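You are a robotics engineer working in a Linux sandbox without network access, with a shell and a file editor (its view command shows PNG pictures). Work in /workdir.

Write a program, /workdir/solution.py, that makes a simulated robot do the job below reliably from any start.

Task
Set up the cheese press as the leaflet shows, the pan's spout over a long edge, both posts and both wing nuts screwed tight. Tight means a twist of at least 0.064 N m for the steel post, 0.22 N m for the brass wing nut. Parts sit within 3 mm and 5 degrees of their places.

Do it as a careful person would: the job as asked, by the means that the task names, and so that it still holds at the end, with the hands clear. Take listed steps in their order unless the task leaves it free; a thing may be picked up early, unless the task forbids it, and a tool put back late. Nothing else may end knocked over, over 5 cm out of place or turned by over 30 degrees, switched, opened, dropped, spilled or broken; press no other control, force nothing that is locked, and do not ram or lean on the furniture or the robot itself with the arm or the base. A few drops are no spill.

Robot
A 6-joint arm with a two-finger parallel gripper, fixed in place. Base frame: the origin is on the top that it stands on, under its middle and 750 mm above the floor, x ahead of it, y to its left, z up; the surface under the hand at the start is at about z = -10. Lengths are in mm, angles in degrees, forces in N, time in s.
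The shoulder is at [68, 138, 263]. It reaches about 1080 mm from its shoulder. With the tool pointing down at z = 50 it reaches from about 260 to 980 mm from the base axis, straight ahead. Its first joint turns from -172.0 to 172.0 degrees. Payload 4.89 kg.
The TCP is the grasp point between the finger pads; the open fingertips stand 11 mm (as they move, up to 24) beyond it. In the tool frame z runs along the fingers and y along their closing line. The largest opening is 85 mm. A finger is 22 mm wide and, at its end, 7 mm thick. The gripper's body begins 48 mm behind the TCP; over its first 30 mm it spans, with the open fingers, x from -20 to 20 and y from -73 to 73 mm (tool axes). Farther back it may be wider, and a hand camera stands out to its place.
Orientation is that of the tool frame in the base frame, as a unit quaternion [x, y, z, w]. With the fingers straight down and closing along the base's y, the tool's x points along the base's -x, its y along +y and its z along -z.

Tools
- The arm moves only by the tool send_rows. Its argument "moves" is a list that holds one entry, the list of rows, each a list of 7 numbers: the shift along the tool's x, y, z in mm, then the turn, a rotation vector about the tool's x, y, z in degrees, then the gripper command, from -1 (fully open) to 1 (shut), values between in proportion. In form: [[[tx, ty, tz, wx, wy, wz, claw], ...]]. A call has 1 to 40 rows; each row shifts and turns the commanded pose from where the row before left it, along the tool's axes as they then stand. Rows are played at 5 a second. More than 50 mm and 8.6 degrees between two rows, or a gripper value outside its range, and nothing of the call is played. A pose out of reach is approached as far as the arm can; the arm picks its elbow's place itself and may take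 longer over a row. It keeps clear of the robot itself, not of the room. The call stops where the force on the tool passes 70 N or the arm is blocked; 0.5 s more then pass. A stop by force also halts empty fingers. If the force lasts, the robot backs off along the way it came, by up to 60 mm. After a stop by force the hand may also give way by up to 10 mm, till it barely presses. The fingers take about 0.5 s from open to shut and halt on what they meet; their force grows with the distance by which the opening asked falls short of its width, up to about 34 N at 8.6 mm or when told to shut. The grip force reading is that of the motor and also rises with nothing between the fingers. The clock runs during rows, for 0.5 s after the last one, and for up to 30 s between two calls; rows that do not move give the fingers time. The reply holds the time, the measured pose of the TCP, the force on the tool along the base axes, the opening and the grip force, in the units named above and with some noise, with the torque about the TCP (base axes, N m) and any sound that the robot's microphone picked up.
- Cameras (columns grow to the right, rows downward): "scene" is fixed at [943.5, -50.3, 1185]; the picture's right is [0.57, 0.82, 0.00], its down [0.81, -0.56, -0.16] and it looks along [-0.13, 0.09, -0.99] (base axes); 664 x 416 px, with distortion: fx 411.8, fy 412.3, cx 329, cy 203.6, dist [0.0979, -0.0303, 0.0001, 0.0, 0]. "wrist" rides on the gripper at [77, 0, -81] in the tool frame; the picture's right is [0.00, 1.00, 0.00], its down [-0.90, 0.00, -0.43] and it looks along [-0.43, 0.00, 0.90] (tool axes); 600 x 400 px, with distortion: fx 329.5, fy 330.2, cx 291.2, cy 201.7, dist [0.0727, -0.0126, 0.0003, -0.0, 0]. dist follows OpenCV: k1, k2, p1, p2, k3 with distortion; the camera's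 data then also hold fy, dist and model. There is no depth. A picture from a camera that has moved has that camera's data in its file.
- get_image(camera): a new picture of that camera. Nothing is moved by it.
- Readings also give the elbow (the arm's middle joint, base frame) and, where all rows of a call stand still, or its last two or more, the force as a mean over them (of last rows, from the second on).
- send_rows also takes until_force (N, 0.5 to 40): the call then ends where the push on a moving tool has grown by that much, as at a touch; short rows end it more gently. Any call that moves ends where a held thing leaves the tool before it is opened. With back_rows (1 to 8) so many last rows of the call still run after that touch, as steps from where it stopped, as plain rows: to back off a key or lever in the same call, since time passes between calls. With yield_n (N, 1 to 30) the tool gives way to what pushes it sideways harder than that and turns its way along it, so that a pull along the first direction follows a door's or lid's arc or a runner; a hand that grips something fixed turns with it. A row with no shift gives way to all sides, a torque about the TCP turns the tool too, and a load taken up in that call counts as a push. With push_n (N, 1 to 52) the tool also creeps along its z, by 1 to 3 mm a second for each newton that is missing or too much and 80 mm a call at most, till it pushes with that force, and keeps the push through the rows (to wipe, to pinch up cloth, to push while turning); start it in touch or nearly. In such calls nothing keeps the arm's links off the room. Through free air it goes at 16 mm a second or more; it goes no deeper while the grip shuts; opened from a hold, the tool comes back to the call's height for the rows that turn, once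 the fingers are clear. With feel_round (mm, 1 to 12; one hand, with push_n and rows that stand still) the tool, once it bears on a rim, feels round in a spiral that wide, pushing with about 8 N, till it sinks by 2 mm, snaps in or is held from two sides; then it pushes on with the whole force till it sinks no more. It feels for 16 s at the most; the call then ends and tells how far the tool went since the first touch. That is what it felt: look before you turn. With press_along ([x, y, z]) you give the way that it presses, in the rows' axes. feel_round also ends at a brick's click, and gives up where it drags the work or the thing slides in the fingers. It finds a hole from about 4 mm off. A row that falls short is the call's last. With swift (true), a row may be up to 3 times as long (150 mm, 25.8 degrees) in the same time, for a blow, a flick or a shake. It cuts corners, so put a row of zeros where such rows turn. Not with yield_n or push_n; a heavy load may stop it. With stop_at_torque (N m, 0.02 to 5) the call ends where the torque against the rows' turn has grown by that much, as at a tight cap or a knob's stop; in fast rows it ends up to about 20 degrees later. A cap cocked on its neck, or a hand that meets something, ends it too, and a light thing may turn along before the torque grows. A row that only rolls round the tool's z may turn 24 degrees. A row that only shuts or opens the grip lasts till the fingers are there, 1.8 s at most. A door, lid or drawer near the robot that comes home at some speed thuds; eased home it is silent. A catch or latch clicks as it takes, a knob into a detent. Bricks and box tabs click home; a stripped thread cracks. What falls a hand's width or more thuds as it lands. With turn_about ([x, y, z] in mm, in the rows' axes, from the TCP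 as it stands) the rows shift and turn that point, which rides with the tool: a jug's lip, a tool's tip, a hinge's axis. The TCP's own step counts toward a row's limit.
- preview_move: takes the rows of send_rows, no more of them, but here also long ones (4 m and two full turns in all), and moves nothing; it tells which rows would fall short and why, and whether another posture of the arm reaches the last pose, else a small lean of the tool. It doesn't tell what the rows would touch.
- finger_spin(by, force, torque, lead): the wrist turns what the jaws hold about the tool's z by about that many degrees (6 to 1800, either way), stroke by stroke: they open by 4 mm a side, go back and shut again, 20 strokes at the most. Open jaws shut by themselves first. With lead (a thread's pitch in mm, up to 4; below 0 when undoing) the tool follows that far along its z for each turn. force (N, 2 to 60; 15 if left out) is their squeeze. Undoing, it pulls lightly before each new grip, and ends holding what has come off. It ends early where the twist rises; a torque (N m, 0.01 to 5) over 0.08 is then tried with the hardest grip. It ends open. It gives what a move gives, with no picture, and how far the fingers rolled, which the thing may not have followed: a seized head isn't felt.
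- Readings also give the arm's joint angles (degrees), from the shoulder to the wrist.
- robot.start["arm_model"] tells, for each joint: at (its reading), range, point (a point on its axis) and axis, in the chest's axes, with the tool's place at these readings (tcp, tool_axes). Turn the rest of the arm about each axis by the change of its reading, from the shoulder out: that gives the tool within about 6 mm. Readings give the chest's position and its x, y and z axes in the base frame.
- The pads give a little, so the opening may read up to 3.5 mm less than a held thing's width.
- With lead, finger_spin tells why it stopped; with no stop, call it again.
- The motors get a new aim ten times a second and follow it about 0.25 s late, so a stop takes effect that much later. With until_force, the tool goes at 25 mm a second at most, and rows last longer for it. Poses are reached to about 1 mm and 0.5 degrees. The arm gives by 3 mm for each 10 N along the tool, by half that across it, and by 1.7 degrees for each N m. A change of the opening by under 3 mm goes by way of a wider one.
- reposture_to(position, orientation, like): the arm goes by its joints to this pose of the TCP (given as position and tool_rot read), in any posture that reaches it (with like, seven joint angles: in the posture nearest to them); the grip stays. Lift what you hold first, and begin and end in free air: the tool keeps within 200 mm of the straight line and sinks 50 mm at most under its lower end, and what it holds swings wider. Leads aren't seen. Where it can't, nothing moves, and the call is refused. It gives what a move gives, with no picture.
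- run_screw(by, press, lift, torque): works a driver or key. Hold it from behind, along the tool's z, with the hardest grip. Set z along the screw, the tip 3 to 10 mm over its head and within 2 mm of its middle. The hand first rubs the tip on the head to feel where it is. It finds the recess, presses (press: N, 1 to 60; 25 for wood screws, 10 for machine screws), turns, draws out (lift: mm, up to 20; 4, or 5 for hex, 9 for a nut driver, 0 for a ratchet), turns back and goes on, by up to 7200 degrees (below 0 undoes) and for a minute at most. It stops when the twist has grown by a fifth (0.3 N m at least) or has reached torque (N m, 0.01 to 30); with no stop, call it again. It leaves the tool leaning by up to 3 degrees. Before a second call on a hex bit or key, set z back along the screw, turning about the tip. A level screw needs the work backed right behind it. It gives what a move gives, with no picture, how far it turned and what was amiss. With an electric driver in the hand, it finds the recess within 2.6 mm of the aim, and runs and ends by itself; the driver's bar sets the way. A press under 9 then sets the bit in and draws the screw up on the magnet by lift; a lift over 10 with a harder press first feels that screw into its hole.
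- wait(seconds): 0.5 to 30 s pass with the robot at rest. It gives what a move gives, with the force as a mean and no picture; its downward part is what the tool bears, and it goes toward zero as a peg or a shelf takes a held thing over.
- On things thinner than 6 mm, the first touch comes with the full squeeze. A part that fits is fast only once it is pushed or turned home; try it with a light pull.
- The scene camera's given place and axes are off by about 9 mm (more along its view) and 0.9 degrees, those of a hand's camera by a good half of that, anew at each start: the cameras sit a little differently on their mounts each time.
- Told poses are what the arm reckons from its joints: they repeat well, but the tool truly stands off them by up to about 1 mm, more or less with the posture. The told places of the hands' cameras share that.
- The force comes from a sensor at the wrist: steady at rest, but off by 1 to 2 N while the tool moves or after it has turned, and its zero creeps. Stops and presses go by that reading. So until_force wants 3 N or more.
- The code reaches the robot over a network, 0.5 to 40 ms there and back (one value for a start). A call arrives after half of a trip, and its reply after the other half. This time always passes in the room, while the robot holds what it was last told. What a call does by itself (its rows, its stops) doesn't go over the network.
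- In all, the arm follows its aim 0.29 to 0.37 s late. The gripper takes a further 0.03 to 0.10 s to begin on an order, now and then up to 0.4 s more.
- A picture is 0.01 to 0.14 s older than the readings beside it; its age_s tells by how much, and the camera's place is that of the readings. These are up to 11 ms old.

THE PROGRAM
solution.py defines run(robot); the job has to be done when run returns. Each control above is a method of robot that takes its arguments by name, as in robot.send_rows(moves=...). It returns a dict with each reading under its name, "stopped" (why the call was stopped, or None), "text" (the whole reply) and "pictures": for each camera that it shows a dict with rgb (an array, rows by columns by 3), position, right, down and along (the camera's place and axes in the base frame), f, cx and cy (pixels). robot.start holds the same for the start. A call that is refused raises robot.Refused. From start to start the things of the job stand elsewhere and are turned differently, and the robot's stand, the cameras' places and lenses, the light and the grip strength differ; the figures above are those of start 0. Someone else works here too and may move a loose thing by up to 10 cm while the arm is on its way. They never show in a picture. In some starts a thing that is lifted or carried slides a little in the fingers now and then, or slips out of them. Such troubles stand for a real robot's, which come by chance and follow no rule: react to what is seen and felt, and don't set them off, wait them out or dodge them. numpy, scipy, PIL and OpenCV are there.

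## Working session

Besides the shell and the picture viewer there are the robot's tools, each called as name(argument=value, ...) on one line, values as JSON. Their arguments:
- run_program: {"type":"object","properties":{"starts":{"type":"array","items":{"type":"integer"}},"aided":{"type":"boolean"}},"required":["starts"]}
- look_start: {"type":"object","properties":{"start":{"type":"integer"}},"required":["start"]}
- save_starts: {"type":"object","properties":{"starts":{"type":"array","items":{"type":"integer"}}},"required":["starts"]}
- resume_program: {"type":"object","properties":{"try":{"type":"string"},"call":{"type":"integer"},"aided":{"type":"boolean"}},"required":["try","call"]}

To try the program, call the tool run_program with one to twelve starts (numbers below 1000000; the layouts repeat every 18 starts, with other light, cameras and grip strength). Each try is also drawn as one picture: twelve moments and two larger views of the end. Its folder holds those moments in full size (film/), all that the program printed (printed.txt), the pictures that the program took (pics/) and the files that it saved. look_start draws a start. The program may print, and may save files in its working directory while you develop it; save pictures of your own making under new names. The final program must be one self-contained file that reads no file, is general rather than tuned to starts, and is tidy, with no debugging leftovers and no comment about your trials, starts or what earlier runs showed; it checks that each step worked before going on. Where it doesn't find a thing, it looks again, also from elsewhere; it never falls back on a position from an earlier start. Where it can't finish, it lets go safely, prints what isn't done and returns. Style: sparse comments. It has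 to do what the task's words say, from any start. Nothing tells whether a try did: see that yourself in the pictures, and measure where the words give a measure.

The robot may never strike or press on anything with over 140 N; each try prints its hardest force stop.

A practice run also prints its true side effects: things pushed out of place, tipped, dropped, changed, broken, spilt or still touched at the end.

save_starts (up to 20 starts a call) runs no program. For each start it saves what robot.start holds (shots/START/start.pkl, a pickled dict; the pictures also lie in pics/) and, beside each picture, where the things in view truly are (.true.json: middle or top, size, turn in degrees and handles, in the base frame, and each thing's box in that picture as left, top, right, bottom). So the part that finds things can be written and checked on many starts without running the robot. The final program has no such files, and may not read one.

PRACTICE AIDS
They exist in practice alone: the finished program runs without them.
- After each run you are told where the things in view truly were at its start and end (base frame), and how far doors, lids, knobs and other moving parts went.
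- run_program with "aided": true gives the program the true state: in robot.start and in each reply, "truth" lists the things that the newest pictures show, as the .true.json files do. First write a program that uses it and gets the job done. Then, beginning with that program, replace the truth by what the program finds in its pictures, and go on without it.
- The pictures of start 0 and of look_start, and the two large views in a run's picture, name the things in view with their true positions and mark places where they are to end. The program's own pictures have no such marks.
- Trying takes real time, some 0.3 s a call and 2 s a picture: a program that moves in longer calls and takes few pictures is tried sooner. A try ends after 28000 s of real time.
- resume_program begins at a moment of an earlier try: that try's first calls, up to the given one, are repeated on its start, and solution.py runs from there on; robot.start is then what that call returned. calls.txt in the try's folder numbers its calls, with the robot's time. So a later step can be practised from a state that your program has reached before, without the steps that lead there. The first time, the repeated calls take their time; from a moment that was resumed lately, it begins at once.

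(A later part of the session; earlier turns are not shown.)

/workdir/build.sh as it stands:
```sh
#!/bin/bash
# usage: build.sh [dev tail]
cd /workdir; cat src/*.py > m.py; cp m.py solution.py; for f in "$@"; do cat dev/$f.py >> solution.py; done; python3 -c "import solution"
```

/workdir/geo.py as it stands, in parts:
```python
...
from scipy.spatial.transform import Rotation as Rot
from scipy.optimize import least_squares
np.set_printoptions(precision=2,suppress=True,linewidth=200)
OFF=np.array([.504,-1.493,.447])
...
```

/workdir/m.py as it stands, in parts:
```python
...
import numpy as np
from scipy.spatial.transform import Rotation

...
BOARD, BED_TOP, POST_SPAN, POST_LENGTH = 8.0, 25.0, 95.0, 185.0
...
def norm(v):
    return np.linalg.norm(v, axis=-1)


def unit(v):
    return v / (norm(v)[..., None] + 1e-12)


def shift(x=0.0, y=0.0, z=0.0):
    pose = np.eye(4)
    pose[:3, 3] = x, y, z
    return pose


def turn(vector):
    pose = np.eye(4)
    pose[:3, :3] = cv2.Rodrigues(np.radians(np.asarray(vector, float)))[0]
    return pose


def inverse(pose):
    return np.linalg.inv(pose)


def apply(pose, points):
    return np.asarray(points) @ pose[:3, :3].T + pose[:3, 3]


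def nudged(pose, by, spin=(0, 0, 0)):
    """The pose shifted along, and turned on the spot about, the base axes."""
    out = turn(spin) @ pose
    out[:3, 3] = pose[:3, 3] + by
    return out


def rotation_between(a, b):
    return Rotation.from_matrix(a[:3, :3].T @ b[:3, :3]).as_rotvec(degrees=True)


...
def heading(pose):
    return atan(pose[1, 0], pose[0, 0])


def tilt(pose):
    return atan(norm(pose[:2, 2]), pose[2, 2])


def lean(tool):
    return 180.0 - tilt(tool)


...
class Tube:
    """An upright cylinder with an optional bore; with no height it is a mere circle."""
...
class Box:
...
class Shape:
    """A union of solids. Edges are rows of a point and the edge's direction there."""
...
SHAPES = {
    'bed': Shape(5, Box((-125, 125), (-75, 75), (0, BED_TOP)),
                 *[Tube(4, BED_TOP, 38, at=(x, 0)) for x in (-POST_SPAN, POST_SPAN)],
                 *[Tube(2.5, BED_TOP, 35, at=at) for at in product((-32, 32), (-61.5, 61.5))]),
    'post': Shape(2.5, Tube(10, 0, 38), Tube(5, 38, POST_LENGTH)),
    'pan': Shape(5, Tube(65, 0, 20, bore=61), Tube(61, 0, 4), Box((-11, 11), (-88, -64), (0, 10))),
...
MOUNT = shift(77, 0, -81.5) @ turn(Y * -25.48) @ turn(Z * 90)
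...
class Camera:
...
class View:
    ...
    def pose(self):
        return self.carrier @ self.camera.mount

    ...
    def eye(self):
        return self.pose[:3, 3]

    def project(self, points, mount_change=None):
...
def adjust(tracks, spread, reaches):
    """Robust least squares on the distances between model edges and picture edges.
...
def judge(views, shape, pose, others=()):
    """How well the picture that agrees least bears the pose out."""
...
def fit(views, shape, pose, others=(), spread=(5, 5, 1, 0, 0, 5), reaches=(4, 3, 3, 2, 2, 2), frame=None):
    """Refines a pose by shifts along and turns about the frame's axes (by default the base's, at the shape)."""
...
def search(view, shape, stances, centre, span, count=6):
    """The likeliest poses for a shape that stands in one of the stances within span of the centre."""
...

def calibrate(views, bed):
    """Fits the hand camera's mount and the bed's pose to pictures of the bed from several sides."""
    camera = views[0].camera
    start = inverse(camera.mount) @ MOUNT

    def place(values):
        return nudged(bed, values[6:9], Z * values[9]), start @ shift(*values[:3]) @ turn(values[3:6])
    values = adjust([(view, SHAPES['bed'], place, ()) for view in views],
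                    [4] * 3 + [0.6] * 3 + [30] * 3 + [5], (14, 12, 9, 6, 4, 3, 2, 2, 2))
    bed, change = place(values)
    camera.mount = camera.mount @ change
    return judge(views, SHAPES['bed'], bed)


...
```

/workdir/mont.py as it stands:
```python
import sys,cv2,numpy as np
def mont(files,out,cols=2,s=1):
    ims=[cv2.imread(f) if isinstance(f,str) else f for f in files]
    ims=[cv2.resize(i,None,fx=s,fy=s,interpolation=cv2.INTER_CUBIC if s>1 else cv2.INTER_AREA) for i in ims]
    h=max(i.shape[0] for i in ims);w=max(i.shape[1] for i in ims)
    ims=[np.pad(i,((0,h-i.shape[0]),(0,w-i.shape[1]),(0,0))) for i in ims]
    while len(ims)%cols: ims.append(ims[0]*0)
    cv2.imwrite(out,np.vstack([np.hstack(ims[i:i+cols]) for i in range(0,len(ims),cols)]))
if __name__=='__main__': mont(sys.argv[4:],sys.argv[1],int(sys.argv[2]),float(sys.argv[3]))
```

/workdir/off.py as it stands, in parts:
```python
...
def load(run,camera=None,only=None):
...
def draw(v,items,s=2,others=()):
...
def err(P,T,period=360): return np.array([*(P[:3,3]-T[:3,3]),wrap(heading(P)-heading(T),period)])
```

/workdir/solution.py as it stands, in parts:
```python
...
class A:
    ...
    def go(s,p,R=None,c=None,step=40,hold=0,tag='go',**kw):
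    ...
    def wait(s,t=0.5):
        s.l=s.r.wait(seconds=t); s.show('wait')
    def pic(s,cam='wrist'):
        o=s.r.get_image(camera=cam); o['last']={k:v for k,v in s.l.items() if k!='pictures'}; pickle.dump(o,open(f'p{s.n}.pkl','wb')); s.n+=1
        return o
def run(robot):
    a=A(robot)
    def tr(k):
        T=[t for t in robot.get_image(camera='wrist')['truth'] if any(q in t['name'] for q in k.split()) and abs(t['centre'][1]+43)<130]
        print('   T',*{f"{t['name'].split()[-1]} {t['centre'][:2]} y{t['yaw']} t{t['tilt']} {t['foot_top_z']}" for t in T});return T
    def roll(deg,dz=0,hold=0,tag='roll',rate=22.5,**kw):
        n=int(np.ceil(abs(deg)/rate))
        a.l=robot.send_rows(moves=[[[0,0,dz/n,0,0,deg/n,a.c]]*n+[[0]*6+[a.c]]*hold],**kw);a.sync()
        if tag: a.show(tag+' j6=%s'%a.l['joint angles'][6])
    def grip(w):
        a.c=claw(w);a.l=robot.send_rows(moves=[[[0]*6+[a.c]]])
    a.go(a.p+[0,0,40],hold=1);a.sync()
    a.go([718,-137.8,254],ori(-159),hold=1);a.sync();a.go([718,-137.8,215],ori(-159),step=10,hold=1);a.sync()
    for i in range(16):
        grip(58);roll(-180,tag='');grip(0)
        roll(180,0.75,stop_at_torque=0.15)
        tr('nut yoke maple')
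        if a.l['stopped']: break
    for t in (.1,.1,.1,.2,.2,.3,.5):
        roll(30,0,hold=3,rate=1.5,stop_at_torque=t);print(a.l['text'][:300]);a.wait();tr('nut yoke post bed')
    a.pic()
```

```bash
cd /workdir && grep -E "^(roll|   T|go)" runs/011_start0/printed.txt | cut -c1-200 | head -24; sed -n 1,24p runs/009_start0/printed.txt | cut -c1-200
```

```text
go 644.8 [701.6  51.5 250.4] e [-0.4 -0.2 -3.1] F [0.4, 1.8, -4.2] [-0.24, 0.04, -0.04] o 59.5 0.1 
go 646.6 [ 718.9 -138.1  253.3] e [ 0.9 -0.3 -0.7] F [0.6, 2.1, -3.9] [-0.29, 0.07, -0.03] o 59.5 0.0 
go 648.2 [ 717.4 -138.   214.8] e [-0.6 -0.2 -0.2] F [0.2, 1.8, -4.1] [-0.25, 0.03, -0.01] o 59.5 0.0 
roll j6=135.5 655.2 [ 718.6 -137.5  214.1] e [0. 0. 0.] F [2.8, 4.1, -4.6] [-0.18, 0.0, -0.02] o 18.7 33.3 
   T nut [718.0, -138.0] y21.0 t0 [189.0, 211.0] nut [702.0, 51.0] y-160.0 t0 [190.0, 212.0] bar [711.0, -44.0] y95.0 t3 [111.0, 139.0] yoke [710.0, -43.0] y94.0 t6 [139.0, 176.0]
roll j6=135.6 661.9 [ 718.3 -137.7  213.3] e [0. 0. 0.] F [2.8, 3.8, -5.1] [-0.13, 0.0, -0.01] o 18.7 34.0 
   T nut [718.0, -138.0] y-159.0 t0 [188.0, 211.0] nut [702.0, 51.0] y-160.0 t0 [190.0, 212.0] bar [711.0, -44.0] y95.0 t3 [111.0, 139.0] yoke [710.0, -43.0] y94.0 t6 [139.0, 176.0]
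roll j6=135.6 668.8 [ 718.6 -137.6  212.8] e [0. 0. 0.] F [6.2, 2.3, -4.7] [-0.03, -0.02, -0.02] o 18.7 33.4 
   T nut [702.0, 51.0] y-160.0 t0 [190.0, 212.0] nut [718.0, -138.0] y20.0 t0 [188.0, 210.0] bar [711.0, -44.0] y95.0 t3 [111.0, 139.0] yoke [710.0, -43.0] y94.0 t6 [139.0, 176.0]
roll j6=135.2 675.9 [ 718.  -137.6  212. ] e [0. 0. 0.] F [1.7, 2.1, -4.3] [-0.25, 0.06, -0.04] o 18.7 33.4 
   T nut [702.0, 51.0] y-160.0 t0 [190.0, 212.0] nut [718.0, -138.0] y-160.0 t0 [187.0, 209.0] bar [711.0, -44.0] y95.0 t3 [111.0, 139.0] yoke [710.0, -43.0] y94.0 t6 [139.0, 176.0]
roll j6=135.3 682.6 [ 718.1 -137.6  211.2] e [0. 0. 0.] F [2.8, 3.4, -2.2] [-0.18, 0.06, 0.0] o 18.7 33.7 
   T nut [702.0, 51.0] y-160.0 t0 [190.0, 212.0] bar [711.0, -44.0] y95.0 t3 [111.0, 139.0] nut [718.0, -138.0] y20.0 t0 [186.0, 208.0] yoke [710.0, -43.0] y94.0 t6 [139.0, 176.0]
roll j6=135.5 689.5 [ 718.3 -137.5  210. ] e [0. 0. 0.] F [2.6, 3.4, -4.8] [-0.18, 0.05, -0.01] o 18.7 33.9 
   T nut [702.0, 51.0] y-160.0 t0 [190.0, 212.0] bar [711.0, -44.0] y95.0 t3 [111.0, 139.0] nut [718.0, -138.0] y-160.0 t0 [185.0, 208.0] yoke [710.0, -43.0] y94.0 t6 [139.0, 176.0]
roll j6=135.4 696.3 [ 718.1 -137.8  209.6] e [0. 0. 0.] F [2.9, 3.9, -5.0] [-0.24, 0.08, -0.02] o 18.7 34.0 
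   T nut [718.0, -138.0] y20.0 t0 [185.0, 207.0] nut [702.0, 51.0] y-160.0 t0 [190.0, 212.0] bar [711.0, -44.0] y95.0 t3 [111.0, 139.0] yoke [710.0, -43.0] y94.0 t6 [139.0, 176.0]
roll j6=135.5 703.0 [ 718.1 -137.7  209.2] e [0. 0. 0.] F [0.8, 2.1, -1.8] [-0.26, 0.09, -0.02] o 18.7 34.1 
   T nut [718.0, -138.0] y-160.0 t0 [184.0, 206.0] nut [702.0, 51.0] y-160.0 t0 [190.0, 212.0] bar [711.0, -44.0] y95.0 t3 [111.0, 139.0] yoke [710.0, -43.0] y94.0 t6 [139.0, 176.0]
roll j6=135.5 709.7 [ 718.2 -137.7  207.4] e [0. 0. 0.] F [2.8, 3.8, -4.9] [-0.2, 0.06, -0.02] o 18.7 33.9 
   T nut [718.0, -138.0] y20.0 t0 [183.0, 205.0] nut [702.0, 51.0] y-160.0 t0 [190.0, 212.0] bar [711.0, -44.0] y95.0 t3 [111.0, 139.0] yoke [710.0, -43.0] y94.0 t6 [139.0, 176.0]
roll j6=135.6 716.8 [ 718.6 -137.6  207.3] e [0. 0. 0.] F [5.7, 2.5, -5.0] [-0.21, 0.03, -0.02] o 18.7 33.6 
   T nut [718.0, -138.0] y-161.0 t0 [182.0, 205.0] nut [702.0, 51.0] y-160.0 t0 [190.0, 212.0] bar [711.0, -44.0] y95.0 t3 [111.0, 139.0] yoke [710.0, -43.0] y94.0 t6 [139.0, 176.0]
roll j6=135.4 724.3 [ 718.3 -137.6  206.2] e [0. 0. 0.] F [1.5, 2.2, -4.1] [-0.13, -0.04, -0.05] o 18.7 34.4 
== post
grip 10.7 [677.7 390.2 173.5] e [-0.3  0.2  0.5] F [0.2, -0.2, 0.5] [0.05, 0.0, 0.0] o 9.5 33.8 mean force=[0.24, -0.11, 0.63]
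lift 13.3 [677.5 390.  222.9] e [-0.5  0.  -0.1] F [0.1, -0.4, -1.9] [0.06, 0.01, -0.01] o 9.5 33.9 mean force=[0.11, -0.39, -1.83]
over 24.8 [ 718.2 -136.5  207.7] e [-0.08  1.14 -0.3 ] F [0.2, 0.0, -1.8] [0.0, 0.04, 0.0] o 9.5 34.4 mean force=[0.1, 0.13, -1.88]
trim 26.0 [ 718.2 -138.   208.3] e [-0.17  0.78  0.  ] F [0.3, 0.4, -1.8] [-0.06, 0.04, 0.0] o 9.5 33.3 mean force=[0.13, 0.25, -1.91]
   T post [718.0, -138.0] y90.0 t0 [33.0, 218.0]
down 29.3 [ 718.5 -137.6  195.6] e [0.13 1.18 7.3 ] F [0.0, -0.2, -2.5] [0.03, -0.03, 0.0] o 9.5 34.1 stopped=stopped in row 14: the force on the tool cha
   T post [718.0, -138.0] y90.0 t0 [20.0, 205.0]
finger_spin 89.8 [ 717.9 -137.8  192.4] e [-0.6 -0.2 -3.2] F [0.5, 1.1, -3.7] [-0.13, 0.07, -0.04] o 15.6 0.0 mean force=[0.41, 1.12, -3.62] fingers rolled=1070.0 strokes=7
   T post [718.0, -138.0] y100.0 t0 [16.0, 202.0] bed [710.0, -43.0] y95.0 t0 [-10.0, 28.0]
== post
grip 106.0 [680.3 310.1 173.6] e [2.3 0.1 0.6] F [-0.2, -0.4, 0.4] [0.07, -0.02, 0.01] o 9.5 33.7 mean force=[-0.28, -0.35, 0.31]
lift 108.6 [680.  310.1 223.4] e [2.  0.1 0.4] F [-0.3, -0.4, -1.8] [0.06, -0.05, -0.01] o 9.5 33.8 mean force=[-0.15, -0.42, -1.77]
over 118.1 [703.5  52.4 208.3] e [1.78 0.76 0.3 ] F [-0.3, -0.6, -1.6] [0.09, -0.05, 0.0] o 9.5 33.8 mean force=[-0.12, -0.46, -1.52]
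trim 119.3 [701.5  51.2 208.2] e [1.57 0.32 0.5 ] F [0.0, -0.4, -1.8] [0.07, -0.01, 0.01] o 9.5 33.6 mean force=[-0.02, -0.24, -1.54]
   T post [699.0, 51.0] y90.0 t0 [32.0, 218.0] post [718.0, -138.0] y100.0 t0 [16.0, 202.0]
down 121.4 [701.4  51.3 203.9] e [ 1.47  0.42 16.2 ] F [-0.6, -0.6, -1.4] [0.08, -0.08, 0.0] o 9.5 33.6 stopped=stopped in row 7: the force on the tool chan
   T post [718.0, -138.0] y100.0 t0 [16.0, 202.0] post [699.0, 51.0] y90.0 t0 [28.0, 214.0]
finger_spin 182.4 [702.1  51.6 198.5] e [ 0.7  0.3 -5.4] F [0.3, 1.4, -3.8] [-0.2, 0.05, -0.05] o 15.6 0.1 mean force=[0.39, 1.38, -3.86] fingers rolled=1060.0 strokes=7
finger_spin 201.5 [702.2  51.5 198. ] e [ 0.1 -0.1 -0.5] F [0.2, 1.6, -3.5] [-0.23, 0.04, -0.05] o 15.6 0.0 mean force=[0.26, 1.53, -3.64] fingers rolled=90.0 strokes=2
finger_spin 214.1 [702.2  51.6 197.6] e [ 0.   0.1 -0.4] F [0.0, 1.1, -4.1] [-0.16, 0.01, -0.05] o 15.6 0.0 mean force=[0.02, 1.33, -4.07] fingers rolled=90.0 strokes=2
finger_spin 233.5 [702.3  51.7 197.2] e [ 0.1  0.1 -0.4] F [-0.1, 1.2, -3.6] [-0.17, -0.02, -0.05] o 15.6 0.0 mean force=[-0.04, 0.96, -3.56] fingers rolled=90.0 strokes=2
   T post [718.0, -138.0] y100.0 t0 [16.0, 202.0] post [702.0, 51.0] y-158.0 t0 [16.0, 201.0] bed [710.0, -43.0] y95.0 t0 [-10.0, 28.0]
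== pan
```

```bash
cd /workdir && grep -E "^(roll|   T|go)" runs/011_start0/printed.txt | cut -c1-200 | sed -n 24,40p; grep -n "75[0-9]\.\|76[0-9]\." runs/011_start0/calls.txt; python3 - <<'E'
s=open('solution.py').read()
i=s.index("    a.go(a.p+[0,0,40]")
s=s[:i]+'''    for i in range(12):
        grip(58);roll(-180,tag='');grip(0)
        roll(180,0.75,stop_at_torque=0.15)
        tr('nut yoke post washer')
        if a.l['stopped']: break
    for t in (.1,.1,.1,.2,.2,.3,.5):
        if a.l['joint angles'][6]>100:
            grip(58);a.wait();roll(-180,tag='');a.wait();grip(0)
        roll(30,0,hold=3,rate=1.5,stop_at_torque=t);print(a.l['stopped']);a.wait();tr('nut post bed')
    grip(58);a.wait()
    a.pic()
'''
open('solution.py','w').write(s)
E
```

```text
roll j6=135.4 724.3 [ 718.3 -137.6  206.2] e [0. 0. 0.] F [1.5, 2.2, -4.1] [-0.13, -0.04, -0.05] o 18.7 34.4 
   T yoke [710.0, -43.0] y94.0 t6 [138.0, 176.0] nut [702.0, 51.0] y-160.0 t0 [190.0, 212.0] bar [711.0, -44.0] y95.0 t3 [111.0, 139.0] nut [718.0, -138.0] y19.0 t0 [182.0, 204.0]
roll j6=135.6 731.1 [ 718.2 -137.6  205.3] e [0. 0. 0.] F [2.9, 5.0, -4.5] [-0.3, 0.06, -0.01] o 18.7 33.8 
   T nut [702.0, 51.0] y-160.0 t0 [190.0, 212.0] bar [711.0, -44.0] y95.0 t3 [111.0, 139.0] nut [718.0, -138.0] y-161.0 t0 [181.0, 203.0] yoke [710.0, -43.0] y94.0 t6 [139.0, 176.0]
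roll j6=135.5 737.8 [ 718.1 -137.6  204.4] e [0. 0. 0.] F [3.1, 4.3, -4.7] [-0.25, 0.07, -0.01] o 18.7 34.1 
   T nut [718.0, -138.0] y19.0 t0 [180.0, 202.0] nut [702.0, 51.0] y-160.0 t0 [190.0, 212.0] bar [711.0, -44.0] y95.0 t3 [111.0, 139.0] yoke [710.0, -43.0] y94.0 t6 [139.0, 176.0]
roll j6=135.2 744.7 [ 718.2 -137.6  203.9] e [0. 0. 0.] F [0.3, 1.4, -4.9] [-0.22, 0.08, -0.02] o 18.7 33.7 
   T nut [702.0, 51.0] y-160.0 t0 [190.0, 212.0] nut [718.0, -138.0] y-161.0 t0 [179.0, 201.0] bar [711.0, -44.0] y95.0 t3 [111.0, 139.0] yoke [710.0, -43.0] y94.0 t6 [139.0, 175.0]
roll j6=135.3 751.4 [ 718.2 -137.7  203.1] e [0. 0. 0.] F [3.0, 3.6, -4.2] [-0.23, 0.06, -0.02] o 18.7 34.4 
   T yoke [710.0, -43.0] y94.0 t6 [140.0, 175.0] bar [711.0, -44.0] y95.0 t4 [110.0, 141.0] nut [718.0, -138.0] y19.0 t0 [179.0, 201.0] nut [702.0, 51.0] y-160.0 t0 [190.0, 212.0]
roll j6=135.3 758.9 [ 718.3 -137.9  201.5] e [0. 0. 0.] F [0.4, 1.7, -5.1] [-0.25, 0.08, -0.02] o 18.7 34.0 
   T bar [711.0, -43.0] y95.0 t5 [109.0, 143.0] nut [702.0, 51.0] y-160.0 t0 [190.0, 212.0] yoke [710.0, -44.0] y94.0 t5 [143.0, 173.0] nut [718.0, -138.0] y-161.0 t0 [178.0, 200.0]
roll j6=165.4 764.1 [ 718.3 -137.9  201.3] e [0. 0. 0.] F [-0.5, -0.1, 0.4] [-0.01, -0.07, 0.02] o 18.7 33.6 mean force=[-0.6, 0.05, 0.32]
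   T bed [710.0, -43.0] y95.0 t0 [-10.0, 28.0] yoke [710.0, -44.0] y94.0 t5 [143.0, 173.0] post [718.0, -138.0] y109.0 t0 [15.0, 200.0] nut [702.0, 51.0] y-160.0 t0 [190.0, 212.0] nut [718.0, -138.0] 
roll j6=175.6 770.4 [ 711.9 -149.6  201.8] e [0. 0. 0.] F [6.9, 11.7, -0.2] [-0.01, 0.15, 0.0] o 19.0 33.0 mean force=[6.51, 11.89, 0.22]
   T yoke [711.0, -54.0] y90.0 t4 [143.0, 173.0] nut [710.0, 41.0] y-164.0 t0 [190.0, 212.0] nut [712.0, -149.0] y155.0 t0 [178.0, 200.0] bed [711.0, -54.0] y91.0 t0 [-10.0, 28.0] post [712.0, -149.0]
roll j6=175.5 776.6 [ 700.3 -173.6  203.6] e [0. 0. 0.] F [10.3, 12.3, 4.7] [-0.05, 0.11, -0.02] o 19.7 34.2 mean force=[10.26, 12.29, 5.0]
414:414 751.4 s send_rows
415:415 751.4 s get_image
416:416 752.4 s send_rows
417:417 754.6 s send_rows
418:418 756.5 s send_rows
419:419 758.9 s send_rows
420:420 758.9 s get_image
421:421 764.1 s send_rows
422:422 765.1 s wait
423:423 765.1 s get_image
```

resume_program(try="011_start0", call=420, aided=true)

```text
start 0: the program ran to its end; ended at 797 s after 39 calls; force stops 0; side effects: none; picture: runs/012_start0/film.png
truly, at the start (base frame, mm): marble press bed middle [710.0, -43.0, 9.0], turned 95.0 degrees; drip pan middle [821.0, -488.0, 8.0], turned 95.0 degrees; cheese mold middle [813.0, -257.0, 33.0], turned 95.0 degrees; follower disc middle [716.0, -349.0, 15.0], turned 95.0 degrees; pusher block middle [848.0, -363.0, 21.0], turned 95.0 degrees; maple press bar middle [868.0, 230.0, 14.0], turned 90.0 degrees; coil spring middle [745.0, 130.0, 14.0], turned 90.0 degrees; coil spring middle [745.0, 185.0, 14.0], turned 90.0 degrees; walnut yoke middle [804.0, 230.0, 12.0], turned 90.0 degrees; brass washer middle [866.0, 393.0, 8.0], turned 90.0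 degrees; brass washer middle [806.0, 393.0, 8.0], turned 90.0 degrees; steel post middle [678.0, 310.0, 91.0], turned 90.0 degrees; brass wing nut middle [745.0, 255.0, 9.0], turned 90.0 degrees; steel post middle [678.0, 390.0, 91.0], turned 90.0 degrees; brass wing nut middle [745.0, 340.0, 9.0], turned 90.0 degrees; cheese press leaflet middle [361.0, -150.0, 123.0], turned 90.0 degrees
truly, at the end (base frame, mm): marble press bed middle [710.0, -43.0, 9.0], turned 95.0 degrees; drip pan middle [721.0, -42.0, 25.0], turned 96.0 degrees; cheese mold middle [709.0, -44.0, 54.0], turned 96.0 degrees; follower disc middle [710.0, -42.0, 78.0], turned 95.0 degrees; pusher block middle [710.0, -42.0, 93.0], turned -169.0 degrees; maple press bar middle [711.0, -43.0, 126.0], turned 95.0 degrees; coil spring middle [718.0, -138.0, 142.0], turned 96.0 degrees; coil spring middle [775.0, 99.0, 13.0], turned 132.0 degrees; walnut yoke middle [710.0, -44.0, 158.0], turned 94.0 degrees; brass washer middle [702.0, 52.0, 160.0], turned 28.0 degrees; brass washer middle [718.0, -138.0, 173.0], turned 12.0 degrees; steel post middle [702.0, 51.0, 108.0], turned 37.0 degrees; brass wing nut middle [718.0, -138.0, 188.0], turned -147.0 degrees; steel post middle [718.0, -138.0, 108.0], turned 90.0 degrees; brass wing nut middle [702.0, 51.0, 201.0], turned -160.0 degrees; curd board middle [775.0, -383.0, -6.0], turned 95.0 degrees
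 the measured one
wait 789.2 [ 717.9 -137.7  200.9] e [0. 0. 0.] F [-0.1, -0.3, 0.1] [0.03, 0.0, 0.06] o 18.7 33.8 mean force=[-0.16, -0.26, -0.01]
   T post [702.0, 51.0] y37.0 t0 [15.0, 201.0] yoke [710.0, -44.0] y94.0 t4 [144.0, 172.0] nut [702.0, 51.0] y-160.0 t0 [190.0, 212.0] bed [710.0, -43.0] y95.0 t0 [-10.0, 28.0] nut [718.0, -138.0] y-147.0 t0 [177.0, 199.0] post [718.0, -138.0] y90.0 t0 [15.0, 200.0]
roll j6=-22.4 790.2 [ 717.8 -137.7  200.9] e [0. 0. 0.] F [-0.1, 0.1, 0.2] [-0.01, 0.01, 0.06] o 18.7 33.7 stopped=stopped in row 3: the torque grew by the amo
stopped in row 3: the torque grew by the amount asked; the commanded pose is now the measured one
wait 791.2 [ 717.9 -137.7  200.9] e [0.1 0.  0. ] F [0.0, 0.1, -0.3] [-0.02, 0.0, 0.07] o 18.7 34.2 mean force=[-0.07, -0.09, 0.0]
   T post [702.0, 51.0] y37.0 t0 [15.0, 201.0] yoke [710.0, -44.0] y94.0 t4 [144.0, 172.0] nut [702.0, 51.0] y-160.0 t0 [190.0, 212.0] bed [710.0, -43.0] y95.0 t0 [-10.0, 28.0] nut [718.0, -138.0] y-147.0 t0 [177.0, 199.0] post [718.0, -138.0] y90.0 t0 [15.0, 200.0]
roll j6=-22.3 792.2 [ 717.8 -137.7  200.9] e [0. 0. 0.] F [-0.1, 0.3, 0.0] [-0.04, 0.0, 0.08] o 18.7 33.7 stopped=stopped in row 3: the torque grew by the amo
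stopped in row 3: the torque grew by the amount asked; the commanded pose is now the measured one
wait 793.2 [ 717.8 -137.7  200.9] e [0. 0. 0.] F [0.1, 0.2, -0.1] [-0.03, 0.04, 0.09] o 18.7 34.0 mean force=[-0.09, 0.21, 0.06]
   T post [702.0, 51.0] y37.0 t0 [15.0, 201.0] yoke [710.0, -44.0] y94.0 t4 [144.0, 172.0] nut [702.0, 51.0] y-160.0 t0 [190.0, 212.0] bed [710.0, -43.0] y95.0 t0 [-10.0, 28.0] nut [718.0, -138.0] y-147.0 t0 [177.0, 199.0] post [718.0, -138.0] y90.0 t0 [15.0, 200.0]
roll j6=-22.0 794.3 [ 717.8 -137.7  200.9] e [0. 0. 0.] F [0.1, 0.2, 0.2] [-0.07, 0.04, 0.19] o 19.0 34.0 stopped=stopped in row 3: the torque grew by the amo
stopped in row 3: the torque grew by the amount asked; the commanded pose is now the measured one
wait 795.3 [ 717.8 -137.7  200.9] e [0. 0. 0.] F [0.2, 0.3, 0.3] [-0.07, 0.05, 0.18] o 19.0 33.6 mean force=[0.12, 0.14, 0.13]
   T post [702.0, 51.0] y37.0 t0 [15.0, 201.0] yoke [710.0, -44.0] y94.0 t4 [144.0, 172.0] nut [702.0, 51.0] y-160.0 t0 [190.0, 212.0] bed [710.0, -43.0] y95.0 t0 [-10.0, 28.0] nut [718.0, -138.0] y-147.0 t0 [177.0, 199.0] post [718.0, -138.0] y90.0 t0 [15.0, 200.0]
wait 797.4 [ 717.8 -137.7  200.9] e [0. 0. 0.] F [0.1, 0.5, 0.1] [-0.07, 0.02, 0.0] o 58.1 0.0 mean force=[0.05, 0.26, 0.21]
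```

```bash
cd /workdir && cut -c1-230 runs/012_start0/printed.txt | head -20
```

```text
roll j6=135.5 765.8 [ 718.1 -137.9  201.2] e [0. 0. 0.] F [6.0, 2.4, -4.9] [-0.06, -0.04, -0.01] o 18.7 34.2 
   T post [702.0, 51.0] y37.0 t0 [15.0, 201.0] nut [718.0, -138.0] y18.0 t0 [177.0, 199.0] washer [718.0, -138.0] y12.0 t4 [170.0, 177.0] nut [702.0, 51.0] y-160.0 t0 [190.0, 212.0] post [718.0, -138.0] y109.0 t0 [15.0, 200.0] was
roll j6=135.4 773.0 [ 718.1 -137.9  200.8] e [0. 0. 0.] F [0.8, 1.9, -4.2] [-0.26, 0.1, 0.03] o 18.4 33.7 
   T post [702.0, 51.0] y37.0 t0 [15.0, 201.0] yoke [710.0, -44.0] y94.0 t4 [144.0, 172.0] washer [718.0, -138.0] y12.0 t4 [170.0, 177.0] nut [702.0, 51.0] y-160.0 t0 [190.0, 212.0] washer [702.0, 52.0] y28.0 t4 [156.0, 163.0] nut
roll j6=-39.5 778.4 [ 717.8 -137.7  200.9] e [0. 0. 0.] F [0.9, 0.5, 0.0] [0.0, 0.0, -0.04] o 18.7 33.8 stopped=stopped in row 2: the torque grew by the amo
   T washer [719.0, -138.0] y12.0 t4 [170.0, 177.0] post [702.0, 51.0] y37.0 t0 [15.0, 201.0] yoke [710.0, -44.0] y94.0 t4 [144.0, 172.0] nut [718.0, -138.0] y-132.0 t0 [177.0, 199.0] nut [702.0, 51.0] y-160.0 t0 [190.0, 212.0] wa
roll j6=-23.8 782.2 [ 717.9 -137.7  200.9] e [0. 0. 0.] F [0.2, -0.2, -0.5] [0.03, 0.05, -0.04] o 18.7 34.0 stopped=stopped in row 13: the torque grew by the am
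stopped in row 13: the torque grew by the amount asked; the commanded pose is now the measured one
wait 783.2 [ 717.9 -137.7  200.9] e [0. 0. 0.] F [0.3, -0.1, -0.4] [0.01, 0.07, -0.04] o 18.7 33.8 mean force=[0.33, -0.16, -0.54]
   T post [702.0, 51.0] y37.0 t0 [15.0, 201.0] yoke [710.0, -44.0] y94.0 t4 [144.0, 172.0] nut [718.0, -138.0] y-146.0 t0 [177.0, 199.0] nut [702.0, 51.0] y-160.0 t0 [190.0, 212.0] bed [710.0, -43.0] y95.0 t0 [-10.0, 28.0] post [7
roll j6=-22.7 784.3 [ 717.9 -137.7  200.9] e [0. 0. 0.] F [-0.5, 0.1, 0.1] [-0.02, -0.04, 0.0] o 18.7 33.7 stopped=stopped in row 3: the torque grew by the amo
stopped in row 3: the torque grew by the amount asked; the commanded pose is now the measured one
wait 785.3 [ 717.9 -137.7  200.9] e [0. 0. 0.] F [-0.7, 0.1, 0.4] [-0.03, -0.05, -0.01] o 18.7 33.3 mean force=[-0.52, 0.16, 0.16]
   T post [702.0, 51.0] y37.0 t0 [15.0, 201.0] yoke [710.0, -44.0] y94.0 t4 [144.0, 172.0] nut [702.0, 51.0] y-160.0 t0 [190.0, 212.0] bed [710.0, -43.0] y95.0 t0 [-10.0, 28.0] nut [718.0, -138.0] y-147.0 t0 [177.0, 199.0] post [7
roll j6=-22.5 786.2 [ 717.9 -137.7  200.9] e [0. 0. 0.] F [-0.3, -0.2, 0.1] [0.02, -0.04, 0.04] o 18.7 33.8 stopped=stopped in row 2: the torque grew by the amo
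stopped in row 2: the torque grew by the amount asked; the commanded pose is now the measured one
wait 787.2 [ 717.9 -137.7  200.9] e [0. 0. 0.] F [0.1, -0.2, 0.2] [0.02, 0.03, 0.04] o 18.7 33.5 mean force=[-0.11, -0.01, 0.04]
   T post [702.0, 51.0] y37.0 t0 [15.0, 201.0] yoke [710.0, -44.0] y94.0 t4 [144.0, 172.0] nut [702.0, 51.0] y-160.0 t0 [190.0, 212.0] bed [710.0, -43.0] y95.0 t0 [-10.0, 28.0] nut [718.0, -138.0] y-147.0 t0 [177.0, 199.0] post [7
roll j6=-22.4 788.2 [ 717.9 -137.7  200.9] e [0. 0. 0.] F [-0.3, -0.2, 0.0] [0.03, -0.01, 0.05] o 18.7 34.2 stopped=stopped in row 2: the torque grew by the amo
stopped in row 2: the torque grew by the amount asked; the commanded pose is now the measured one
```

```bash
cd /workdir
python3 - <<'E'
s=open('src/b_vision.py').read()
i=s.index('def calibrate')
s=s[:i]+'''def calibrate(views, poses):
    """Fits the hand camera's mount and the bed's pose, given the bed's pose as each picture alone has it."""
    camera, shape = views[0].camera, SHAPES['bed']
    corners = shape.solids[0].corners[1::2]
    spread = np.array([4] * 3 + [0.6] * 3 + [30] * 3 + [5])
    start = inverse(camera.mount) @ MOUNT

    def place(values):
        return nudged(poses[0], values[6:9], Z * values[9]), start @ shift(*values[:3]) @ turn(values[3:6])

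    def misfit(values):
        bed, change = place(values)
        gaps = [v.project(apply(bed, corners), change) - v.project(apply(p, corners)) for v, p in zip(views, poses)]
        return np.append(np.ravel(gaps) / 2, values / spread)
    rough = least_squares(misfit, np.zeros(10), loss='soft_l1', diff_step=1e-3, x_scale=spread).x
    tracks = [(view, shape, lambda values: place(rough + values), ()) for view in views]
    bed, change = place(rough + adjust(tracks, spread, (4, 3, 3, 2, 2, 2, 2)))
    camera.mount = camera.mount @ change
    return judge(views, shape, bed)
'''
open('src/b_vision.py','w').write(s)
s=open('src/a_shapes.py').read()
s=s.replace("from scipy.spatial","from scipy.optimize import least_squares\nfrom scipy.spatial")
open('src/a_shapes.py','w').write(s)
E
./build.sh; cat > t.py <<'E'
from off import *
import m
rng=np.random.default_rng(0)
def bed(h=24,pin=33,stud=38,dx=0):
    return Shape(5, Box((-125-dx, 125+dx), (-75-dx, 75+dx), (0, h)),
                 *[Tube(4, BED_TOP, stud, at=(x, 0)) for x in (-POST_SPAN, POST_SPAN)],
                 *[Tube(2.5, BED_TOP, pin, at=at) for at in product((-32, 32), (-61.5, 61.5))])
SHAPES['bed']=sh=bed()
for s in (1,2,6,12):
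    cam=Camera(MOUNT)
    V=[v for v in load(f'runs/010_start{s}',cam) if v.cam=='wrist']
    B=[P for k,P in V[0].truth if k=='bed'][0]
    V=V[-8:]
    B0=nudged(B,[*rng.normal(0,3,2),rng.normal(0,6)],Z*1)
    t=time.time()
    each=[max((fit([v],sh,P,spread=(8,8,8,1,1,2),reaches=(6,5,4,3,3,2,2)) for P in search(v,sh,[shift(0,0,B0[2,3])@turn(Z*(heading(B0)+a)) for a in (-2,0,2)],B0[:3,3],25,3)),key=lambda a:a.score) for v in V]
    print(round(time.time()-t,1),np.array([a.score for a in each]))
    for name,sel in (('all',slice(-8,None)),('high',slice(-8,-4)),('low',slice(-4,None))):
        r=calibrate(V[sel],[a.pose for a in each][sel])
        d=inverse(MOUNT)@cam.mount
        print(s,name,'score %.2f'%r.score,err(r.pose,B,180),d[:3,3],rotation_between(np.eye(4),d),round(tilt(r.pose),2))
        if name=='all': np.save(f'cal{s}.npy',cam.mount)
        cam.mount=MOUNT
E
sed -i 's/return nudged(poses\[0\], values\[6:9\]/return nudged(upright(poses[0]), values[6:9]/' src/b_vision.py
python3 - <<'E'
s=open('src/a_shapes.py').read()
s=s.replace('''def lean(tool):''','''def upright(pose):
    return shift(*pose[:3, 3]) @ turn(Z * heading(pose))


def lean(tool):''')
open('src/a_shapes.py','w').write(s)
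E
./build.sh; python3 t.py
```

```text
1.0 [0.61 0.54 0.61 0.59 0.43 0.54 0.61 0.6 ]
1 all score 0.53 [ 0.24  0.64 -0.41  0.14] [-1.8   0.81  0.13] [ 0.11 -0.2  -0.41] 0.0
1 high score 0.54 [ 0.26  0.68 -0.82 -0.19] [-1.82 -0.56  0.26] [-0.1  -0.23 -0.07] 0.0
1 low score 0.59 [ 0.24  0.58 -0.32  0.18] [-1.67  1.57  0.12] [ 0.26 -0.22 -0.47] 0.0
1.0 [0.63 0.6  0.62 0.63 0.58 0.52 0.59 0.55]
2 all score 0.51 [-0.81  0.13 -0.99  0.  ] [-2.16  1.63  2.93] [-0.45 -0.35  0.2 ] 0.0
2 high score 0.59 [-0.99  0.12  1.01  0.03] [-2.3   4.08  0.78] [-0.14 -0.32  0.2 ] 0.0
2 low score 0.55 [-0.73  0.26 -1.12 -0.16] [-1.54  2.27  3.27] [-0.3  -0.49  0.33] 0.0
1.1 [0.63 0.54 0.63 0.63 0.53 0.45 0.53 0.46]
6 all score 0.39 [-1.33 -0.02  2.33  1.39] [-0.78 -7.2  -1.38] [-0.04 -0.32 -1.19] 0.0
6 high score 0.58 [-1.34 -0.14  0.5   0.73] [ 0.   -3.13  0.98] [ 0.7  -0.5  -0.55] 0.0
6 low score 0.38 [-1.34  0.32  2.51  0.7 ] [ 0.55 -6.93 -1.88] [-0.01 -0.67 -0.58] 0.0
1.2 [0.62 0.57 0.6  0.63 0.59 0.55 0.58 0.52]
12 all score 0.53 [-0.62 -0.53 -0.46  0.19] [ 5.05 -3.39  5.33] [-0.16 -0.35 -0.3 ] 0.0
12 high score 0.54 [-0.67 -0.53 -0.47 -0.06] [ 3.97 -2.85  5.1 ] [-0.09 -0.2  -0.03] 0.0
12 low score 0.53 [-0.55 -0.44 -0.5   0.43] [ 4.91 -3.2   5.46] [-0.11 -0.29 -0.52] 0.0
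```

```bash
cd /workdir && cat >> t.py <<'E'
    if s==6:
        for a in each: print(err(a.pose,B,180),tilt(a.pose))
        mont([draw(v,[('bed',a.pose)],1.5) for v,a in zip(V,each)][-4:],'v/a.png',2,1)
E
python3 t.py | sed -n 13,21p
```

```text
[-7.69 -5.31  1.96  0.23] 0.6974183340968341
[ 2.21 -3.97  5.97  0.73] 1.3501967553146297
[4.19 5.02 3.31 0.4 ] 0.5951839215452492
[-7.26  5.18  1.98  0.21] 0.8169120821329091
[-2.    9.6   3.04  0.12] 0.6397472703835859
[ 9.16 -3.42 -0.82  0.65] 2.5340635376211016
[ 5.74  2.36 -0.09  0.72] 0.857676702506322
[ -1.62 -10.26  -0.51   0.43] 0.31113975988658654
1.1 [0.62 0.57 0.6  0.63 0.59 0.55 0.58 0.52]
```

View /workdir/v/a.png

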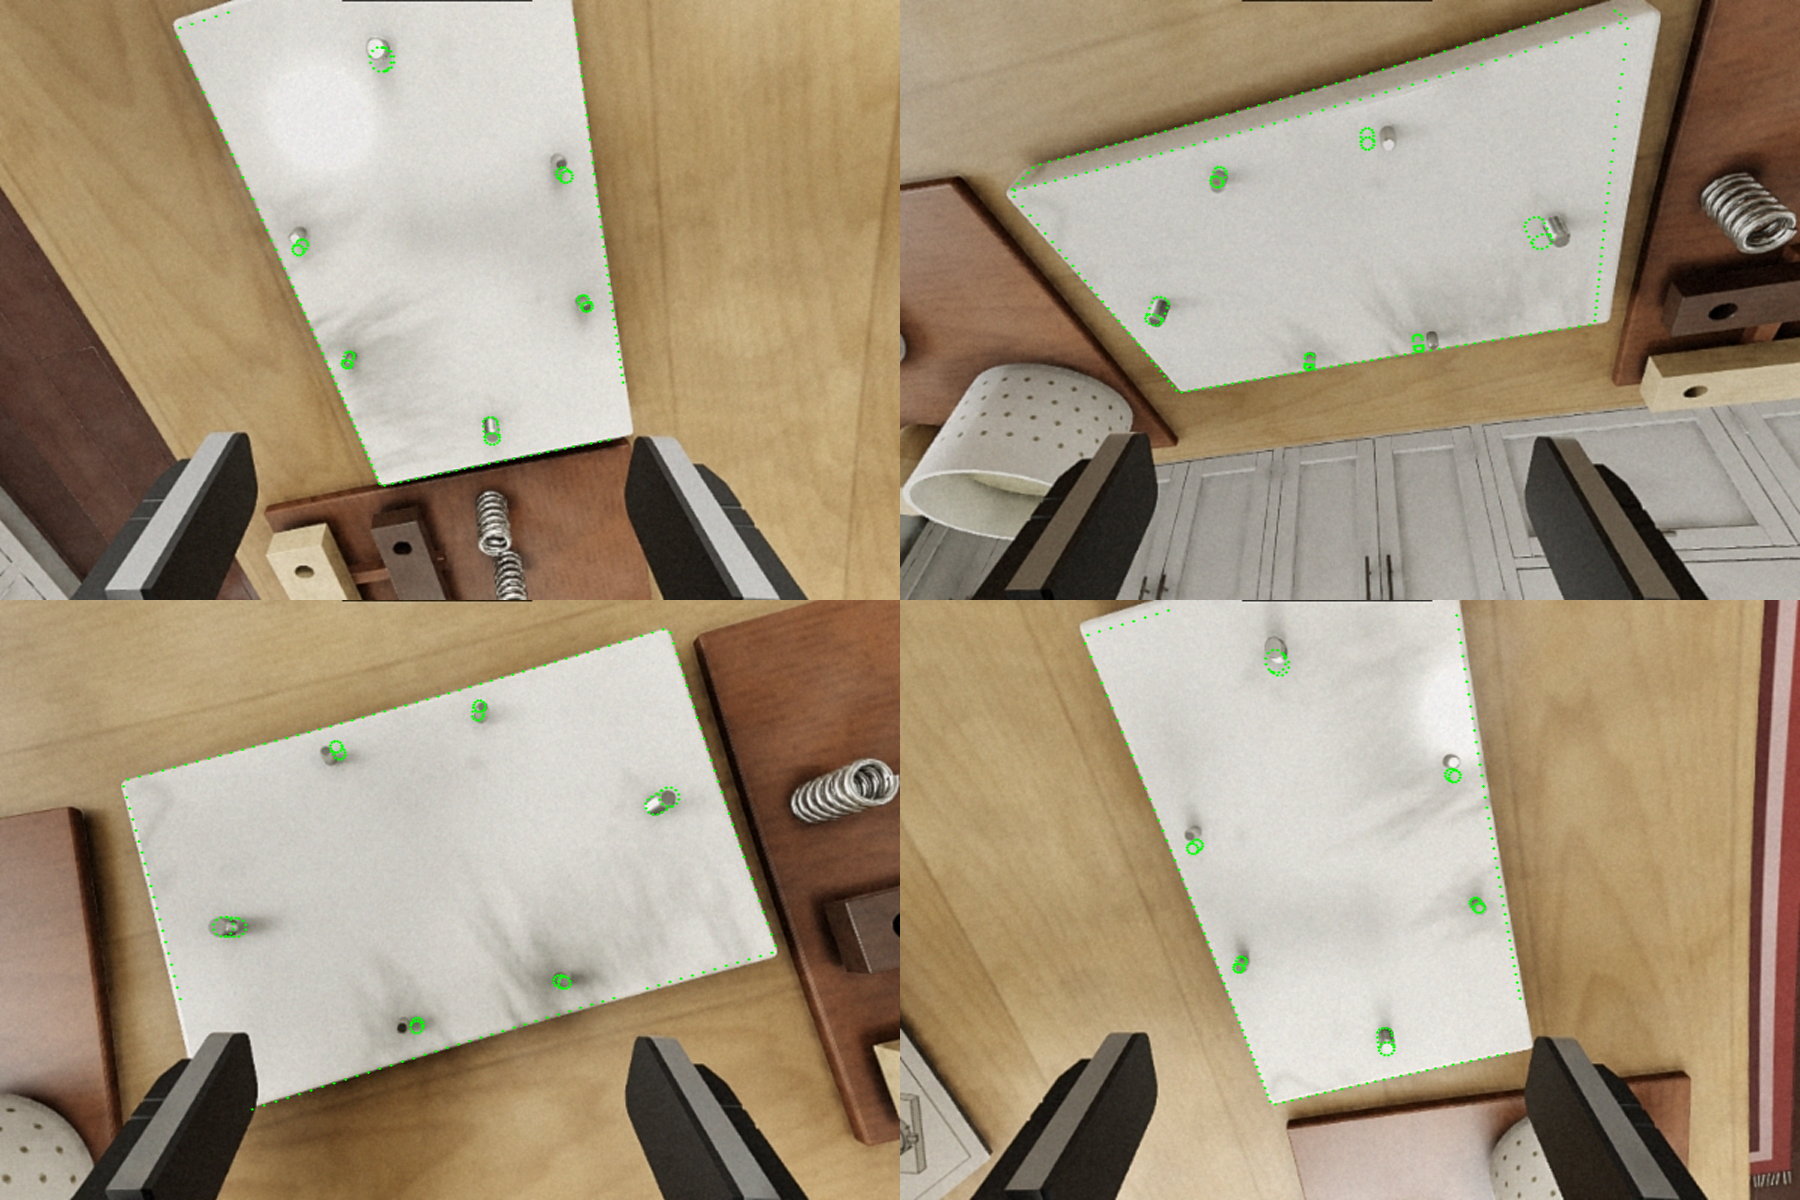

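```bash
cd /workdir && python3 - <<'E'
import json,collections
D=collections.defaultdict(lambda: collections.defaultdict(list))
for s in range(18):
    for t in json.load(open(f'shots/{s}/pics/000_scene.true.json'))['things']:
        D[t['name']][tuple(t['size'])].append(s)
for k,v in D.items():
    print(k,{a:sorted(set(b)) for a,b in v.items()})
E
```

```text
Traceback (most recent call last):
  File "<stdin>", line 5, in <module>
KeyError: 'size'
```

```bash
cd /workdir && python3 - <<'E'
import json,collections
D=collections.defaultdict(lambda: collections.defaultdict(list))
for s in range(18):
    for t in json.load(open(f'shots/{s}/pics/000_scene.true.json'))['things']:
        D[t['name']][tuple(t.get('size',()))].append(s)
for k,v in D.items():
    print(k,{a:sorted(set(b)) for a,b in v.items()})
E
```

```text
marble press bed {(250.0, 150.0, 38.0): [0, 1, 2, 3, 4, 5, 6, 7, 8, 9, 10, 11, 12, 13, 14, 15, 16, 17]}
drip pan {(130.0, 153.0, 20.0): [0, 1, 2, 3, 4, 5, 6, 7, 8, 9, 10, 11, 12, 13, 14, 15, 16, 17]}
cheese mold {(100.0, 100.0, 70.0): [0, 1, 2, 3, 4, 5, 6, 7, 8, 9, 10, 11, 12, 13, 14, 15, 16, 17]}
follower disc {(92.0, 92.0, 34.0): [0, 1, 2, 3, 4, 5, 6, 7, 8, 9, 10, 11, 12, 13, 14, 15, 16, 17]}
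pusher block {(48.0, 48.0, 45.0): [0, 1, 2, 3, 4, 5, 6, 7, 8, 9, 10, 11, 12, 13, 14, 15, 16, 17]}
maple press bar {(230.0, 36.0, 16.0): [0, 1, 2, 3, 4, 5, 6, 7, 8, 9, 10, 11, 12, 13, 14, 15, 16, 17]}
coil spring {(20.0, 20.0, 32.0): [0, 1, 2, 3, 4, 5, 6, 7, 8, 9, 10, 11, 12, 13, 14, 15, 16, 17]}
walnut yoke {(230.0, 30.0, 12.0): [0, 1, 2, 3, 4, 5, 6, 7, 8, 9, 10, 11, 12, 13, 14, 15, 16, 17]}
brass washer {(26.0, 26.0, 5.0): [0, 1, 2, 3, 4, 5, 6, 7, 8, 9, 10, 11, 12, 13, 14, 15, 16, 17]}
steel post {(20.0, 20.0, 185.0): [0, 1, 2, 3, 4, 5, 6, 7, 8, 9, 10, 11, 12, 13, 14, 15, 16, 17]}
brass wing nut {(45.0, 19.0, 22.0): [0, 1, 2, 3, 4, 5, 6, 7, 8, 9, 10, 11, 12, 13, 14, 15, 16, 17]}
cheese press leaflet {(420.0, 193.0, 265.0): [0, 1, 2, 3, 4, 5, 7, 8, 9, 13, 14, 15, 16, 17]}
curd board {(360.0, 240.0, 8.0): [6, 11, 12]}
gingham napkin {(): [10]}
```

```bash
cd /workdir && cat > t2.py <<'E'
from off import *
from itertools import combinations
for s in (1,2,6,12):
    cam=Camera(MOUNT)
    V=[v for v in load(f'runs/010_start{s}',cam) if v.cam=='wrist']
    print(s,V[0].focal,V[0].centre,V[0].lens*100)
    sift=cv2.SIFT_create(1500,contrastThreshold=0.01)
    F=[]
    for v in V:
        k,d=sift.detectAndCompute(cv2.cvtColor(v.rgb,cv2.COLOR_RGB2GRAY),v.free.astype(np.uint8))
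        K=np.array([[v.focal[0],0,v.centre[0]],[0,v.focal[1],v.centre[1]],[0,0,1]])
        p=cv2.undistortPoints(np.float64([q.pt for q in k])[:,None]-0.25,K,v.lens)[:,0]
        F.append((np.c_[p,np.ones(len(p))],d))
    M=[]
    for i,j in combinations(range(len(V)),2):
        mm=[a for a,b in cv2.BFMatcher().knnMatch(F[i][1],F[j][1],k=2) if a.distance<0.7*b.distance]
        if len(mm)>10: M.append((i,j,F[i][0][[a.queryIdx for a in mm]],F[j][0][[a.trainIdx for a in mm]]))
    def res(x):
        m=MOUNT@shift(*x[:3])@turn(x[3:6]); out=[]
        g=np.array([1+x[6]/100,1+x[6]/100,1]) if len(x)>6 else 1
        for i,j,a,b in M:
            A,B=V[i].carrier@m,V[j].carrier@m
            a,b=unit((a*g)@A[:3,:3].T),unit((b*g)@B[:3,:3].T);t=unit(B[:3,3]-A[:3,3])
            out.append(330*(np.cross(a,b)@t)/np.sqrt(norm(np.cross(t,a))**2+norm(np.cross(t,b))**2))
        return np.concatenate(out)
    for n in (6,7):
        x=np.zeros(n)
        for f in (8,3,1,0.5): x=least_squares(res,x,loss='cauchy',f_scale=f).x
        r=res(x);print('  ',x,len(r),(abs(r)<1).mean(),np.median(abs(r)))
        if n==6:
            cam.mount=MOUNT@shift(*x[:3])@turn(x[3:6]); np.save(f'cal{s}.npy',cam.mount)
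            B=[P for k,P in V[0].truth if k=='bed'][0]
            r=fit(V[-7:],SHAPES['bed'],B,spread=(5,5,5,0,0,2)); print('   bed',r.score,err(r.pose,B,180))
E
python3 t2.py
```

```text
1 [329.5 330.2] [291.2 201.7] [ 7.27 -1.26  0.03 -0.    0.  ]
   [-2.1   1.07  1.77  0.17 -0.15 -0.22] 1589 0.31403398363750784 16.48428320274014
   bed 0.4099504735794793 [ 0.29  0.58 -2.52 -0.09]
   [  -236761.29   2467788.86 -26625761.05         5.1          1.64       -24.56      -100.  ] 1589 1.0 0.0002754013756640407
2 [329.5 330.2] [291.2 201.7] [ 7.27 -1.26  0.03 -0.    0.  ]
   [-2.37  2.27  3.08 -0.35 -0.32  0.28] 1109 0.33543733092876465 11.861641507222611
   bed 0.49752318681871543 [-0.72  0.15 -1.9  -0.06]
   [ -959126.24  1158546.05 -8446476.68        8.51        5.47       13.75     -100.  ] 1109 1.0 0.000561637820219601
6 [329.5 330.2] [291.2 201.7] [ 7.27 -1.26  0.03 -0.    0.  ]
   [ 0.37 -4.37  3.31  0.58 -0.61 -0.29] 1047 0.218720152817574 26.630219607297196
   bed 0.4035951889533138 [-1.13 -0.13 -2.2   0.51]
   [    33261.75   6304444.62 -67670169.98        -1.11        -8.98       193.3       -100.  ] 1047 1.0 0.00010810804713513506
12 [329.5 330.2] [291.2 201.7] [ 7.27 -1.26  0.03 -0.    0.  ]
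   [ 4.56 -2.42  7.41  0.04 -0.25 -0.37] 1777 0.31063590320765333 17.046181077831232
   bed 0.39690885794905606 [-0.32 -0.41 -2.71  0.23]
   [   287897.04   2355256.27 -16620390.98         7.97        -1.62         9.03      -100.  ] 1777 1.0 0.0004122248357837366
```

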